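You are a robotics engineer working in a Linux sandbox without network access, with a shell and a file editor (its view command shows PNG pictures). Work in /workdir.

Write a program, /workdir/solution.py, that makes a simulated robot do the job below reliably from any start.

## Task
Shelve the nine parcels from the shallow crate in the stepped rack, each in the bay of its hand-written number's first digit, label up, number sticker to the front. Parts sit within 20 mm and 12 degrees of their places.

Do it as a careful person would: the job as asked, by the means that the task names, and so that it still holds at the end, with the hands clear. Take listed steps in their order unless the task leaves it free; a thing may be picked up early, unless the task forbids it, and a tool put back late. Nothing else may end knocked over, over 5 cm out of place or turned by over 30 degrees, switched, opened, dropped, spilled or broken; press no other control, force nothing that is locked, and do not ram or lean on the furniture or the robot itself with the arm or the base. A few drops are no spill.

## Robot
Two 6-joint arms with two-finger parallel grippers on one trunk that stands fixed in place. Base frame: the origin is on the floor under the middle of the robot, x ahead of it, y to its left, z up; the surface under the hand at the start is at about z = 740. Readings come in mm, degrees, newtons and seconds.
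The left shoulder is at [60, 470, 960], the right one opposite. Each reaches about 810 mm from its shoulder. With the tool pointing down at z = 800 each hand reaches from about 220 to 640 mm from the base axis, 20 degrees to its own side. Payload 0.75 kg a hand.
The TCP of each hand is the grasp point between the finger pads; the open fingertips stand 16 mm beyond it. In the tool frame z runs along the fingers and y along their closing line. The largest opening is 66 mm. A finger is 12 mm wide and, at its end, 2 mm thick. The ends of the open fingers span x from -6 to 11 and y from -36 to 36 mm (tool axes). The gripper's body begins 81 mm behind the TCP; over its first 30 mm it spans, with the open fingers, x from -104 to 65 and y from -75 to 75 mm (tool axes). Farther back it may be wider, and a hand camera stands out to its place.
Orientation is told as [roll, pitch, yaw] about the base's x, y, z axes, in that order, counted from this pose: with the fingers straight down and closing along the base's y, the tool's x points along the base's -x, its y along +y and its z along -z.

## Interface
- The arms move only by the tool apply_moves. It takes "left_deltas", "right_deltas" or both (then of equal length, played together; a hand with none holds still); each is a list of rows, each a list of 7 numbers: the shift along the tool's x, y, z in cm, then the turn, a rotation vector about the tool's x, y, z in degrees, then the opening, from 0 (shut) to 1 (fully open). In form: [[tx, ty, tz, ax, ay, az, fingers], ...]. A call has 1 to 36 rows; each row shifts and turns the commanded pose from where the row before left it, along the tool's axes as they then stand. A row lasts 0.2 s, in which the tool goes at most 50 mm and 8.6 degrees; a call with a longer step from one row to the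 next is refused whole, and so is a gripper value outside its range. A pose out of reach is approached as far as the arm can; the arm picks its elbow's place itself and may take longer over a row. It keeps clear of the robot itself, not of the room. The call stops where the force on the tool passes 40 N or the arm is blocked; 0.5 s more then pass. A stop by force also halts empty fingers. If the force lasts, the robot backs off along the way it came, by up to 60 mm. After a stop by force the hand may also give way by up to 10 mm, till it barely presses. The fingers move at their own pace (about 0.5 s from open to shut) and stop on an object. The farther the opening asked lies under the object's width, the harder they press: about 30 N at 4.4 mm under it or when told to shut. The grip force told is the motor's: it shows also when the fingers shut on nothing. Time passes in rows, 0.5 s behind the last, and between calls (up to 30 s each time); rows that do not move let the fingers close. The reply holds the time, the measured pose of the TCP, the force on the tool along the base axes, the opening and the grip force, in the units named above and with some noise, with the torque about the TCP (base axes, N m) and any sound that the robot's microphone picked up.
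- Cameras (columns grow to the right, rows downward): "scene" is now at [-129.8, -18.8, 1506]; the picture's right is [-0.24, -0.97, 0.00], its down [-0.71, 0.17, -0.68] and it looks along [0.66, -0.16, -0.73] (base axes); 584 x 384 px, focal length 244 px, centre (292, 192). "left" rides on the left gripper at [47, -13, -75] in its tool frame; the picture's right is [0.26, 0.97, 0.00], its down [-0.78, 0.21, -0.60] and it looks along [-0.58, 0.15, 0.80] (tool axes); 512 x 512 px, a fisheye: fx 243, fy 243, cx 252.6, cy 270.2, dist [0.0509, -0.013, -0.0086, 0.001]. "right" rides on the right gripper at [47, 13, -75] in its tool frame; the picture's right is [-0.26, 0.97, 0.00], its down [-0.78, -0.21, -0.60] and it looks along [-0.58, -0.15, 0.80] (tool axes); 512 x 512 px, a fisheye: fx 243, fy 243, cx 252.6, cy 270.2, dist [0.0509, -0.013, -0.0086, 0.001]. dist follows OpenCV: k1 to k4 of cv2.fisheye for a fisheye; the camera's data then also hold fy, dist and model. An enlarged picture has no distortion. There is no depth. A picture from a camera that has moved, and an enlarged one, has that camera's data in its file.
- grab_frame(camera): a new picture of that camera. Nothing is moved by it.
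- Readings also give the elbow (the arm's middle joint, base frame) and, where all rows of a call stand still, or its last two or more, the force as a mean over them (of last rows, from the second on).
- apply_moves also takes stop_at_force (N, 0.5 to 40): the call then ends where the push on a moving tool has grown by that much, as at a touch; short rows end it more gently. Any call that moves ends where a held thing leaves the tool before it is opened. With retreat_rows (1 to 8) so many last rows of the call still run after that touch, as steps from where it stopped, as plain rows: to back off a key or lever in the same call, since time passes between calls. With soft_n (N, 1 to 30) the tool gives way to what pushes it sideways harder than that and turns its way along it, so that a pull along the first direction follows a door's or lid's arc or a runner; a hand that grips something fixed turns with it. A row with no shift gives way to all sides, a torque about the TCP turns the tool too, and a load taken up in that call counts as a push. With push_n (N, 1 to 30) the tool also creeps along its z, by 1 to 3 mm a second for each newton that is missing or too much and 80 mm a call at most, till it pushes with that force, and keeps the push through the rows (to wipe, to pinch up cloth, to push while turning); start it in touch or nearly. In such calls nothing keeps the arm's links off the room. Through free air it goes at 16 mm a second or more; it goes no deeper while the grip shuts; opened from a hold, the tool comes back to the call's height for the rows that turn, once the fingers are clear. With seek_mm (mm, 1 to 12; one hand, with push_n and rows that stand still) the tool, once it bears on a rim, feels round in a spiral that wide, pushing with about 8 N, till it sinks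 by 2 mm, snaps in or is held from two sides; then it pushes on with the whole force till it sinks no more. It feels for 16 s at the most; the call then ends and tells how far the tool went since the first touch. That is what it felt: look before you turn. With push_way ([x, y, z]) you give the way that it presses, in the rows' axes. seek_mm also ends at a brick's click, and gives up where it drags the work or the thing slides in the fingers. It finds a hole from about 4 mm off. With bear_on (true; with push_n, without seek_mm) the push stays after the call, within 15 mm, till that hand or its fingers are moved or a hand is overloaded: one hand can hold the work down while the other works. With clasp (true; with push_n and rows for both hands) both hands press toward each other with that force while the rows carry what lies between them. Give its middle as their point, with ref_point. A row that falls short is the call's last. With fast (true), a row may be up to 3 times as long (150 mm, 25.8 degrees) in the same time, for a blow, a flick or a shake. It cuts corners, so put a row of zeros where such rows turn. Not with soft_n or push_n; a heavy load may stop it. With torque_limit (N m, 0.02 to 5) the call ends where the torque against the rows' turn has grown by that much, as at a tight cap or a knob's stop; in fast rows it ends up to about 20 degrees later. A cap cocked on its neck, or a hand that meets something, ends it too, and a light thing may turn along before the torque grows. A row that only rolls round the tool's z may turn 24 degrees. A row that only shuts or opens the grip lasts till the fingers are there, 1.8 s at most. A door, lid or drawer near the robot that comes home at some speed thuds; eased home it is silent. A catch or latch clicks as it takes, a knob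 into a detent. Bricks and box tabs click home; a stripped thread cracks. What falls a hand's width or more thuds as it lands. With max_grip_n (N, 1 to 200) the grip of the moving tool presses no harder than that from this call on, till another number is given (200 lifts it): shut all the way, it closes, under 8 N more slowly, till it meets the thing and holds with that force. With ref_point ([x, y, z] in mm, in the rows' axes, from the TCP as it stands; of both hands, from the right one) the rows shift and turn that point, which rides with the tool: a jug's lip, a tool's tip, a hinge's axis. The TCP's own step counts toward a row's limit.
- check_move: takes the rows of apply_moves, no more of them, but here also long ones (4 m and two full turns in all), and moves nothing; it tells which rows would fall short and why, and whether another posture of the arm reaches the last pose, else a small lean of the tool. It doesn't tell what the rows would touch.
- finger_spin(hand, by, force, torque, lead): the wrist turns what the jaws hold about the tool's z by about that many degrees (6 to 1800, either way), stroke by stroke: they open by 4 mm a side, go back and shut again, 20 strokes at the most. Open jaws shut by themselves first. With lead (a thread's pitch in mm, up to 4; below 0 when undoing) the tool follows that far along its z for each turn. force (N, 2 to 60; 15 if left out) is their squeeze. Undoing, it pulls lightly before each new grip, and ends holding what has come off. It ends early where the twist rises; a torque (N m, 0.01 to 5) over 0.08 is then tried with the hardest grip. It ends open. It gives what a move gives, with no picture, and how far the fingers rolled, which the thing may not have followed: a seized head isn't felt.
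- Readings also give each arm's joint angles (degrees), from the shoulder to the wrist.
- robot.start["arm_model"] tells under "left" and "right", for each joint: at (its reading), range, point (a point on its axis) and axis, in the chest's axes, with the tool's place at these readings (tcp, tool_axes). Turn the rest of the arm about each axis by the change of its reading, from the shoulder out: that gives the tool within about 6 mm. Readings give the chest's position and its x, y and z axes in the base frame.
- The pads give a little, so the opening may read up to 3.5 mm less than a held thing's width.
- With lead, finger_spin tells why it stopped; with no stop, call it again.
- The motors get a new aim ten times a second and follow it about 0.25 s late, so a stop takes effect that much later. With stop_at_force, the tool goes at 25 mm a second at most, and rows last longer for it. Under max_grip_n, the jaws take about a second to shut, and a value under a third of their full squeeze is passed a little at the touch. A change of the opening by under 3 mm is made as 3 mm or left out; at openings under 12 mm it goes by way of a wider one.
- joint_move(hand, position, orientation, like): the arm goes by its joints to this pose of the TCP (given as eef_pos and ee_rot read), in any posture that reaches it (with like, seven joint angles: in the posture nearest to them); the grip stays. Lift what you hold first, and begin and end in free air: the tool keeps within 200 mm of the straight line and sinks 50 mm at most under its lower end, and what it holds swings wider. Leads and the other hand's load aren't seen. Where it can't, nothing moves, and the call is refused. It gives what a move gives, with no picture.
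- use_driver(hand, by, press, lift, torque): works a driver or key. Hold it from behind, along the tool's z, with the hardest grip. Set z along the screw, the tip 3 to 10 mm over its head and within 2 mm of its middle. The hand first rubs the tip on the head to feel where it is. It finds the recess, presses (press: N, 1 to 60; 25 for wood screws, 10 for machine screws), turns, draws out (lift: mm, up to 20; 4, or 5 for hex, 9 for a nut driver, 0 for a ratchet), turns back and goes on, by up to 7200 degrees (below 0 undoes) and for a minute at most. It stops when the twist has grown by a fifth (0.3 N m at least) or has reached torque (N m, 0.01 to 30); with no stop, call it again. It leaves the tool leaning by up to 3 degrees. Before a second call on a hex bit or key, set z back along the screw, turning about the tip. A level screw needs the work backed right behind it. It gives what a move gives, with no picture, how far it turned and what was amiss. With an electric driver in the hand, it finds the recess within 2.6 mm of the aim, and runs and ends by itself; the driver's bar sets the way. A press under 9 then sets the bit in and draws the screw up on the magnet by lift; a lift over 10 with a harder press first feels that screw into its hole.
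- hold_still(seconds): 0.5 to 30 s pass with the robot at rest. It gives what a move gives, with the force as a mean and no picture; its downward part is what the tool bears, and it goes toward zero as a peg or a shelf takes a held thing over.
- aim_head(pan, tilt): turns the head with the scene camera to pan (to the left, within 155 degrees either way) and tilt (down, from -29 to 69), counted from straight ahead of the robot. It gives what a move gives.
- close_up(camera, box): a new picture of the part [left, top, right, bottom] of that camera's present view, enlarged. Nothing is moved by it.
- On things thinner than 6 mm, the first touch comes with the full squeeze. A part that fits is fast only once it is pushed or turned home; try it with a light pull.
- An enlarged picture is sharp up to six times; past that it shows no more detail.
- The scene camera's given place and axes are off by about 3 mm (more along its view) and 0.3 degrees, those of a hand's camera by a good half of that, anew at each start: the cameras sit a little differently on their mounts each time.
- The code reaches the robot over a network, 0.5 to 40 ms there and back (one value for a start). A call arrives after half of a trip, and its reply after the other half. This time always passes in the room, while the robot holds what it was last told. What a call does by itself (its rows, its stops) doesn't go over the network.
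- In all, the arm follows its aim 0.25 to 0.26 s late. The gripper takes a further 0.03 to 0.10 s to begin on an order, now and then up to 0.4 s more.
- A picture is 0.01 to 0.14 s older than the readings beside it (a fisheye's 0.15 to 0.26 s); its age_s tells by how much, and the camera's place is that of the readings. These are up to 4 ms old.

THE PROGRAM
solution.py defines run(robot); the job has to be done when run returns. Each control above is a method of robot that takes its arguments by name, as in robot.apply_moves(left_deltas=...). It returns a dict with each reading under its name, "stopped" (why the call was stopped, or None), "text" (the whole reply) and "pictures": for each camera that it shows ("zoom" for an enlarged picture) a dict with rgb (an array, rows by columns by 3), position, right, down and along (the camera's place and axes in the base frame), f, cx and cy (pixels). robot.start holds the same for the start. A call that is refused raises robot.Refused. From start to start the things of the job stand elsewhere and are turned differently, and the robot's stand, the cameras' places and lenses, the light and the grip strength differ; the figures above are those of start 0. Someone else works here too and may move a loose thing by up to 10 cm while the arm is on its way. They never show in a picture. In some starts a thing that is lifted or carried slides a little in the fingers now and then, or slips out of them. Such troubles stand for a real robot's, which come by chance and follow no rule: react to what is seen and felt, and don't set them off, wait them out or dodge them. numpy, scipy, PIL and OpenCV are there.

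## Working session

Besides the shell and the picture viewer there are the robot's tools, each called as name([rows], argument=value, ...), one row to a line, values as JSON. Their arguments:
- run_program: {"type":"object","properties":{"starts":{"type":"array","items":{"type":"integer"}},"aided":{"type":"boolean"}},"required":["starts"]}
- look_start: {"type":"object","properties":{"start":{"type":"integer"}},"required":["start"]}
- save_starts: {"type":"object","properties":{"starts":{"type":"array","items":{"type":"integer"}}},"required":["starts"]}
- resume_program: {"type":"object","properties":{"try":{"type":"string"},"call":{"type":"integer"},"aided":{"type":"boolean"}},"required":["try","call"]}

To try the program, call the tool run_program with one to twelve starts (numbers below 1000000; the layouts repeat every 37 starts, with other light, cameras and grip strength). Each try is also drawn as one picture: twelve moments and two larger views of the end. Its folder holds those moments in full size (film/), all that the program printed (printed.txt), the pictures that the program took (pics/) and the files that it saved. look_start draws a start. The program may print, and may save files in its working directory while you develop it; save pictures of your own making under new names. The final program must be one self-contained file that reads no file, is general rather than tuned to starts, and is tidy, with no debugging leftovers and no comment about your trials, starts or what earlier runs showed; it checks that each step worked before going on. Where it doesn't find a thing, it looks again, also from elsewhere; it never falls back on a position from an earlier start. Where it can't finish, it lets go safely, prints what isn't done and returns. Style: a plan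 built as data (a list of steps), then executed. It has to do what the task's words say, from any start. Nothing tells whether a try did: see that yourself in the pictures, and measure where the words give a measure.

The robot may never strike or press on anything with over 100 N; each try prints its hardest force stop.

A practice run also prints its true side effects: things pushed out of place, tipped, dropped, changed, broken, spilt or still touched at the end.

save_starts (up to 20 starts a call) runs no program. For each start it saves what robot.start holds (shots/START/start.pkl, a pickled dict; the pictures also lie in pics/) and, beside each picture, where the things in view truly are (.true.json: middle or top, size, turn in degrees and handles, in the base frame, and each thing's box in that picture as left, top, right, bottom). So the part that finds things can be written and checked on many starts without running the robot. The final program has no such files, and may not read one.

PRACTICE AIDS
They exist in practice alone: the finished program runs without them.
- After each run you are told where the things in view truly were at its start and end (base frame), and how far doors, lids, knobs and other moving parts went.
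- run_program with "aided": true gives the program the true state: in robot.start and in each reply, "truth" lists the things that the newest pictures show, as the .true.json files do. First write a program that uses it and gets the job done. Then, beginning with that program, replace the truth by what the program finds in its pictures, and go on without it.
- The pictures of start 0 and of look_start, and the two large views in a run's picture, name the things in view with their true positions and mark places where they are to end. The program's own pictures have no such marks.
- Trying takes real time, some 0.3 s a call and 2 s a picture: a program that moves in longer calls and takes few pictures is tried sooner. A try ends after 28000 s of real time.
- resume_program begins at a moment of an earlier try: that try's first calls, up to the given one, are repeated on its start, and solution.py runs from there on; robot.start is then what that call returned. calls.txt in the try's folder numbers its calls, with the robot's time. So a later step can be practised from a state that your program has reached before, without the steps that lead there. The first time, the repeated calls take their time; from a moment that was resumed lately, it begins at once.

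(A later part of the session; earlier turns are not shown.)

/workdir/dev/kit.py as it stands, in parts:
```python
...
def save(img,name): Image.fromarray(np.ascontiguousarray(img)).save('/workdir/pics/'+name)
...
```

```bash
cd /workdir && python - <<'E'
import numpy as np
R={302:((415,-275),"347,-122,811,-88;346,-199,819,-89;349,-273,809,-89;348,-351,815,-90;349,-427,813,-90;483,-161,886,-90;485,-236,882,-90;484,-313,875,-88;489,-389,873,-90"),
311:((415,-325),"348,-170,811,-89;349,-245,819,-91;351,-322,809,-90;345,-400,815,-90;346,-477,813,-91;484,-210,886,-90;487,-285,882,-90;485,-362,875,-88;485,-438,873,-89"),
319:((516,-225),"447,-72,811,-88;447,-148,819,-90;449,-222,809,-90;452,-296,815,-90;445,-378,813,-90;584,-107,886,-90;583,-186,882,-90;586,-262,875,-88;585,-339,873,-89"),
326:((416,-275),"347,-119,811,-90;346,-198,819,-90;348,-272,809,-90;348,-350,815,-90;346,-427,813,-90;483,-159,886,-91;486,-234,882,-90;487,-310,875,-90;486,-388,873,-90"),
333:((366,-425),"298,-272,811,-90;299,-347,819,-91;299,-425,809,-90;300,-503,815,-90;294,-580,813,-90;439,-308,886,-90;438,-384,882,-91;436,-464,875,-88;436,-540,873,-90"),
341:((366,-375),"297,-220,811,-90;297,-297,819,-90;302,-372,809,-90;300,-446,815,-90;302,-522,813,-90;435,-257,886,-90;437,-334,882,-90;439,-407,875,-90;439,-484,873,-90"),
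352:((366,-375),"298,-219,811,-90;298,-298,819,-91;298,-372,809,-89;300,-450,815,-91;294,-525,813,-90;442,-257,886,-90;437,-334,882,-90;437,-411,875,-88;438,-487,873,-90"),
360:((466,-325),"398,-170,811,-89;397,-245,819,-91;399,-324,809,-89;397,-404,815,-90;397,-477,813,-90;530,-210,886,-90;531,-286,882,-89;534,-363,875,-90;534,-439,873,-91"),
368:((366,-325),"295,-169,811,-90;299,-243,819,-90;297,-322,809,-90;296,-399,815,-90;297,-477,813,-90;435,-207,886,-90;432,-285,882,-90;434,-361,875,-89;436,-438,873,-90"),
375:((366,-275),"298,-119,811,-90;297,-196,819,-91;301,-272,809,-89;299,-349,815,-90;301,-427,813,-90;438,-157,886,-91;435,-235,882,-88;440,-311,875,-89;441,-389,873,-91"),
384:((416,-425),"346,-270,811,-89;351,-344,819,-90;349,-423,809,-90;348,-500,815,-90;345,-576,813,-89;483,-309,886,-90;484,-385,882,-90;484,-461,875,-87;486,-537,873,-90"),
391:((365,-375),"298,-219,811,-90;297,-297,819,-89;300,-372,809,-90;299,-446,815,-90;300,-521,813,-90;435,-257,886,-90;437,-334,882,-90;438,-408,875,-89;436,-484,873,-90")}
B=np.array([[-68,y] for y in(152,76,0,-76,-152)]+[[70,y] for y in(114,38,-38,-114)]); Z=[811,819,809,815,813,886,882,875,873]
for k,(r,s) in R.items():
    a=np.array([[float(v) for v in p.split(',')] for p in s.split(';')])
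    print(k,'max off mm',np.linalg.norm(a[:,:2]-r-B,axis=1).max().round(1),'dz',np.abs(a[:,2]-Z).max(),'turn',np.abs(a[:,3]+90).max())
E
cmp solution.py runs/027_start302/solution.py && echo same; for s in 333 391 360 311; do echo == $s; grep -n -iE 'stopp|left the|thud' runs/027_start$s/calls.txt | head -5; done; head -3 runs/027_start333/calls.txt | cut -c1-200
```

```text
302 max off mm 4.0 dz 0.0 turn 2.0
311 max off mm 5.0 dz 0.0 turn 2.0
319 max off mm 6.4 dz 0.0 turn 2.0
326 max off mm 4.1 dz 0.0 turn 1.0
333 max off mm 5.0 dz 0.0 turn 2.0
341 max off mm 6.7 dz 0.0 turn 0.0
352 max off mm 7.2 dz 0.0 turn 2.0
360 max off mm 6.1 dz 0.0 turn 1.0
368 max off mm 6.1 dz 0.0 turn 1.0
375 max off mm 5.0 dz 0.0 turn 2.0
384 max off mm 5.8 dz 0.0 turn 3.0
391 max off mm 6.7 dz 0.0 turn 1.0
same
== 333
== 391
== 360
== 311
1 4.6 s apply_moves
2 8.5 s apply_moves
3 9.7 s aim_head
```

View /workdir/runs/027_start333/film.png

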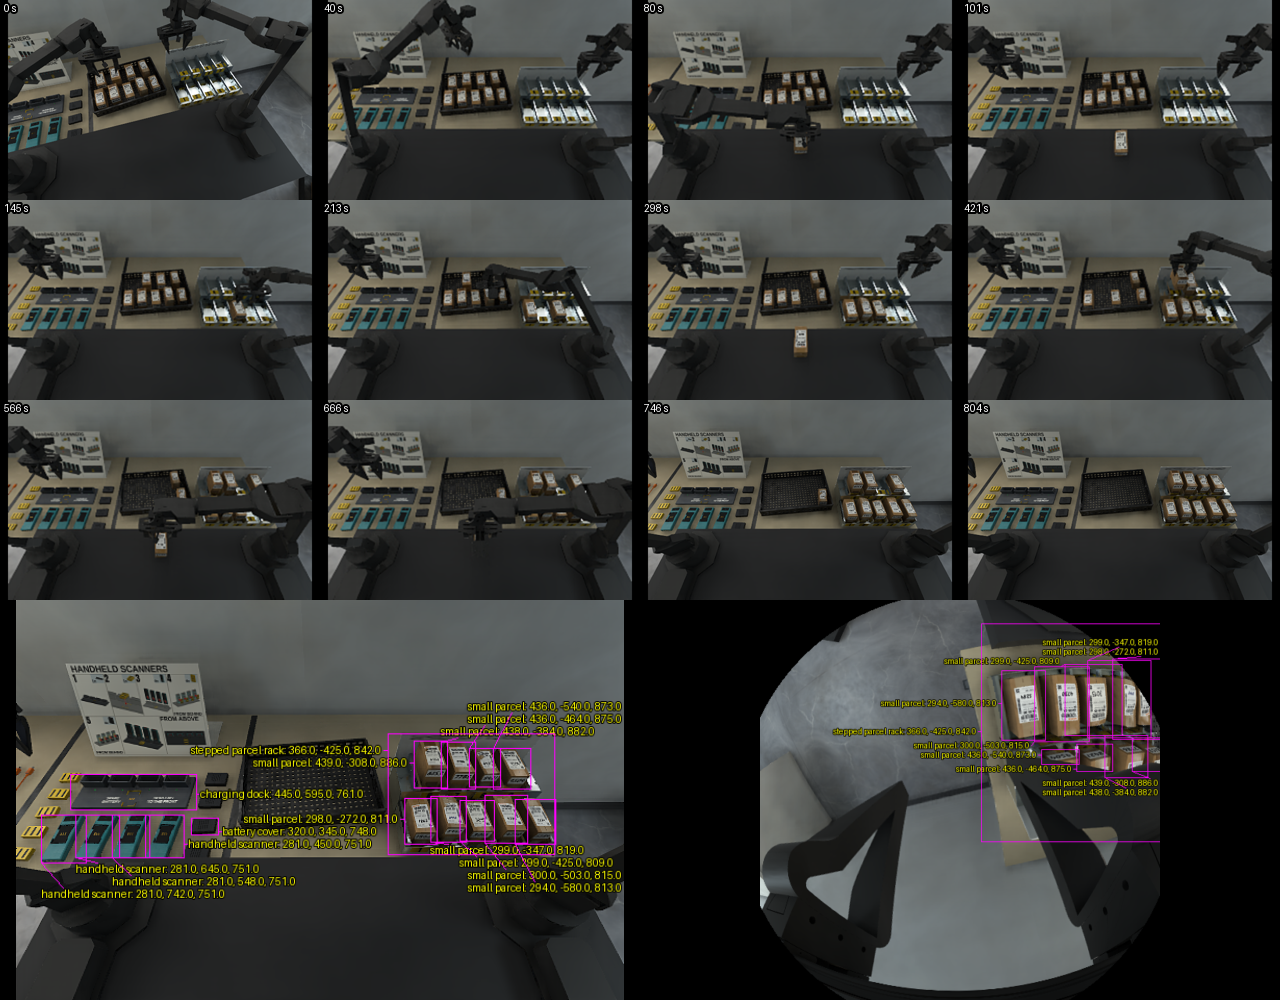

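View /workdir/runs/027_start360/film.png

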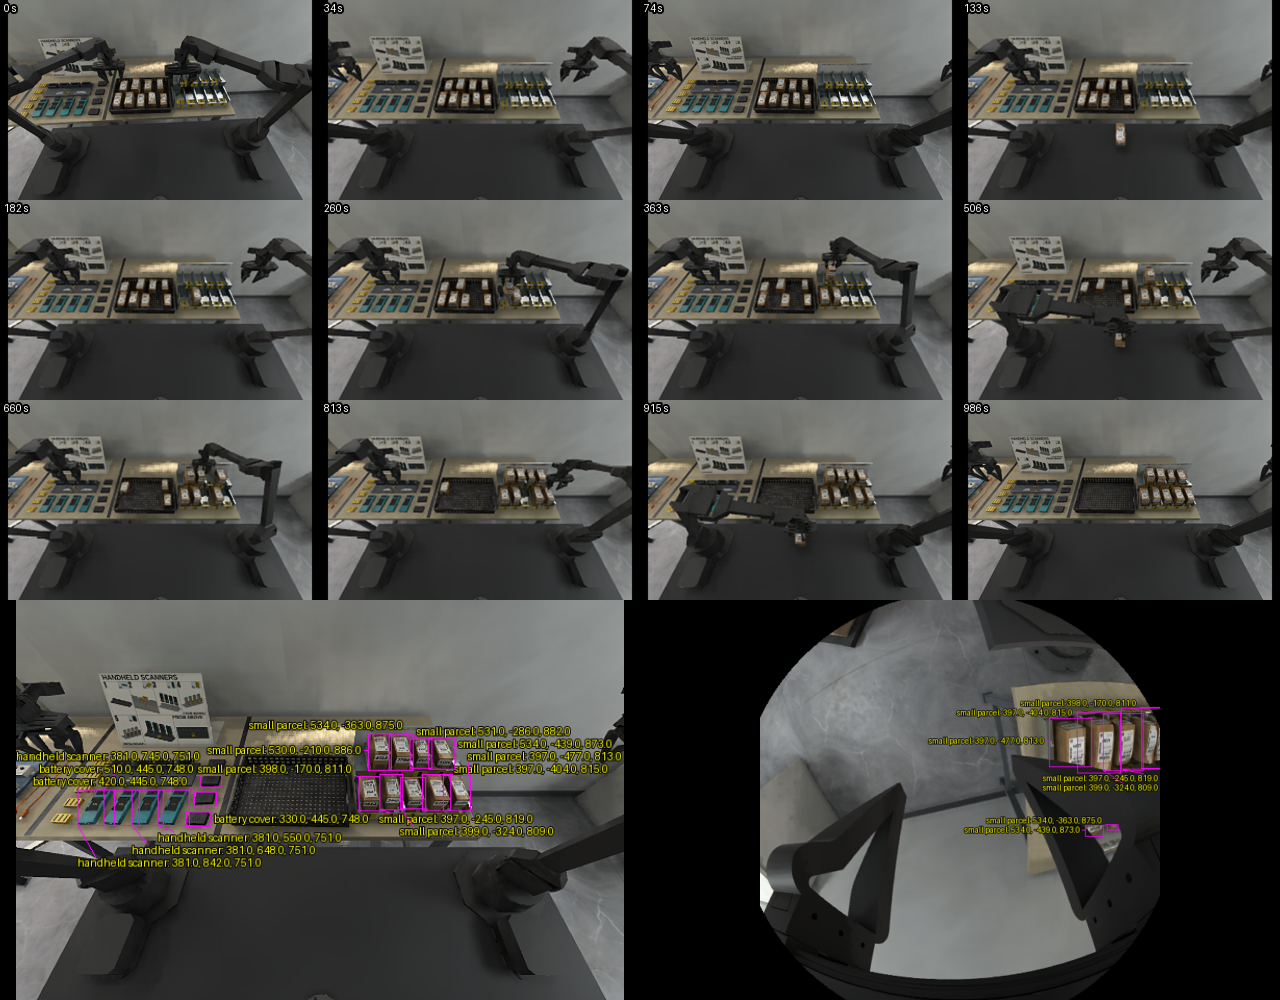

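```bash
cd /workdir && python - <<'E'
import glob
from PIL import Image
ims=[]
for s in (391,360):
    z=sorted(glob.glob(f'runs/027_start{s}/pics/*_zoom.png'))[-2]; im=Image.open(z); print(z,im.size); ims.append(im.resize((900,int(900*im.size[1]/im.size[0]))))
o=Image.new('RGB',(900,sum(i.size[1] for i in ims))); y=0
for i in ims: o.paste(i,(0,y)); y+=i.size[1]
o.save('/tmp/final_zoom.png')
E
ls /workdir
```

```text
runs/027_start391/pics/558_zoom.png (584, 384)
runs/027_start360/pics/582_zoom.png (584, 384)
dev
pics
runs
shots
solution.py
src
start0
```

View /tmp/final_zoom.png

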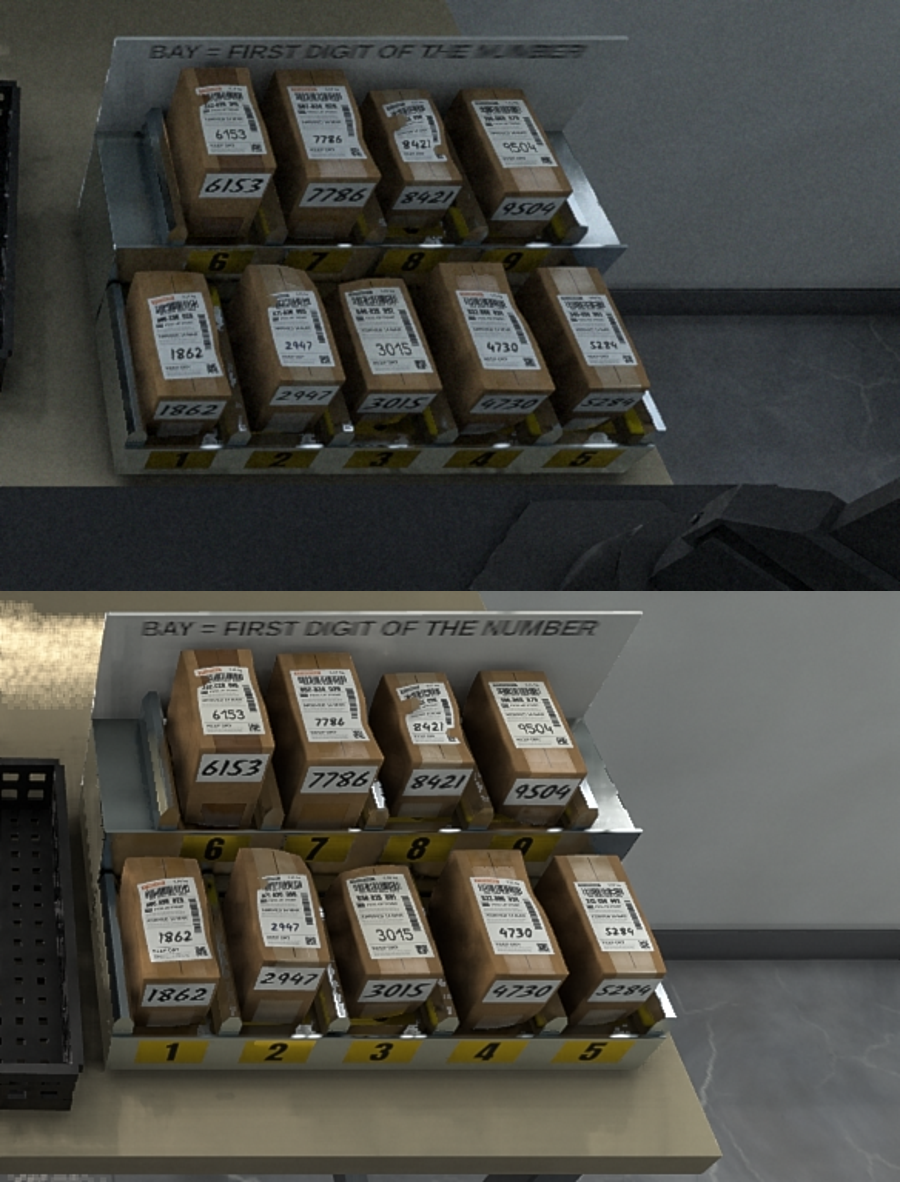

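```bash
cd /workdir && for d in runs/01[4-9]_* runs/02[0-6]_*; do echo "$(basename $d) | $(grep -c 'TRUTH' $d/trace.txt 2>/dev/null) truth-lines | $(grep -c INJECT $d/trace.txt 2>/dev/null) inj | $(tail -1 $d/printed.txt | cut -c1-70)"; done | awk -F'|' '{print}' | grep -vE '^02[46]_.*All nine' | tail -60; ls runs | cut -d_ -f1 | uniq -c | tr '\n' ' '
```

```text
014_start0 | 0 truth-lines | 0 inj | numpy._core._exceptions._UFuncOutputCastingError: Cannot cast ufunc 'm
015_start0 | 0 truth-lines | 0 inj |  put [ 435.5 -539.   846.5] 0.0 ([439.0, -539.0, 873.0], -90.0, 0, [84
016_start29 | 0 truth-lines | 0 inj | labels 9
016_start3 | 0 truth-lines | 0 inj | labels 9
017_start29 | 28 truth-lines | 0 inj | parcel 4 met something on the way down
017_start3 | 38 truth-lines | 0 inj | parcel 8 is not where it was
018_start0 | 49 truth-lines | 0 inj | All nine parcels are shelved.
018_start23 | 60 truth-lines | 0 inj | All nine parcels are shelved.
018_start29 | 57 truth-lines | 0 inj | All nine parcels are shelved.
018_start4 | 0 truth-lines | 0 inj | AttributeError: 'NoneType' object has no attribute 'part'
019_start4 | 42 truth-lines | 0 inj | All nine parcels are shelved.
019_start75 | 51 truth-lines | 0 inj | All nine parcels are shelved.
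019_start76 | 46 truth-lines | 0 inj | All nine parcels are shelved.
019_start79 | 54 truth-lines | 0 inj | All nine parcels are shelved.
019_start80 | 51 truth-lines | 0 inj | All nine parcels are shelved.
019_start81 | 53 truth-lines | 0 inj | All nine parcels are shelved.
019_start82 | 47 truth-lines | 0 inj | All nine parcels are shelved.
019_start83 | 48 truth-lines | 0 inj | All nine parcels are shelved.
020_start125 | 44 truth-lines | 0 inj | All nine parcels are shelved.
020_start126 | 56 truth-lines | 0 inj | All nine parcels are shelved.
020_start127 | 54 truth-lines | 0 inj | All nine parcels are shelved.
020_start128 | 52 truth-lines | 0 inj | All nine parcels are shelved.
020_start129 | 55 truth-lines | 0 inj | All nine parcels are shelved.
020_start130 | 50 truth-lines | 0 inj | All nine parcels are shelved.
020_start131 | 53 truth-lines | 0 inj | All nine parcels are shelved.
020_start132 | 56 truth-lines | 0 inj | All nine parcels are shelved.
020_start133 | 56 truth-lines | 0 inj | All nine parcels are shelved.
020_start135 | 46 truth-lines | 0 inj | All nine parcels are shelved.
020_start136 | 45 truth-lines | 0 inj | All nine parcels are shelved.
020_start137 | 53 truth-lines | 0 inj | All nine parcels are shelved.
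021_start130 | 113 truth-lines | 11 inj | Not shelved: the parcels for bays [1, 2, 3, 4, 5, 6, 7, 8, 9].
021_start80 | 65 truth-lines | 11 inj | Not shelved: the parcels for bays [2, 3, 4, 5, 6, 7, 8, 9].
022_start130 | 63 truth-lines | 11 inj | All nine parcels are shelved.
022_start5 | 69 truth-lines | 10 inj | All nine parcels are shelved.
022_start80 | 66 truth-lines | 11 inj | All nine parcels are shelved.
023_start130 | 61 truth-lines | 11 inj | All nine parcels are shelved.
023_start5 | 70 truth-lines | 11 inj | All nine parcels are shelved.
025_start212 | 0 truth-lines | 0 inj | All nine parcels are shelved.
025_start213 | 0 truth-lines | 0 inj | All nine parcels are shelved.
025_start214 | 0 truth-lines | 0 inj | All nine parcels are shelved.
025_start215 | 0 truth-lines | 0 inj | All nine parcels are shelved.
025_start216 | 0 truth-lines | 0 inj | All nine parcels are shelved.
025_start217 | 0 truth-lines | 0 inj | All nine parcels are shelved.
025_start218 | 0 truth-lines | 0 inj | All nine parcels are shelved.
025_start219 | 0 truth-lines | 0 inj | All nine parcels are shelved.
025_start220 | 0 truth-lines | 0 inj | Not shelved: the parcels for bays [5].
025_start221 | 0 truth-lines | 0 inj | All nine parcels are shelved.
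025_start222 | 0 truth-lines | 0 inj | Not shelved: the parcels for bays [8].
025_start223 | 0 truth-lines | 0 inj | All nine parcels are shelved.
      1 002       1 004       1 005       1 006       8 007       3 008       1 009       1 010       1 011       2 012       1 013       1 014       1 015       2 016       2 017       4 018       8 019      12 020       2 021       3 022       2 023      12 024      12 025       6 026      12 027 
```

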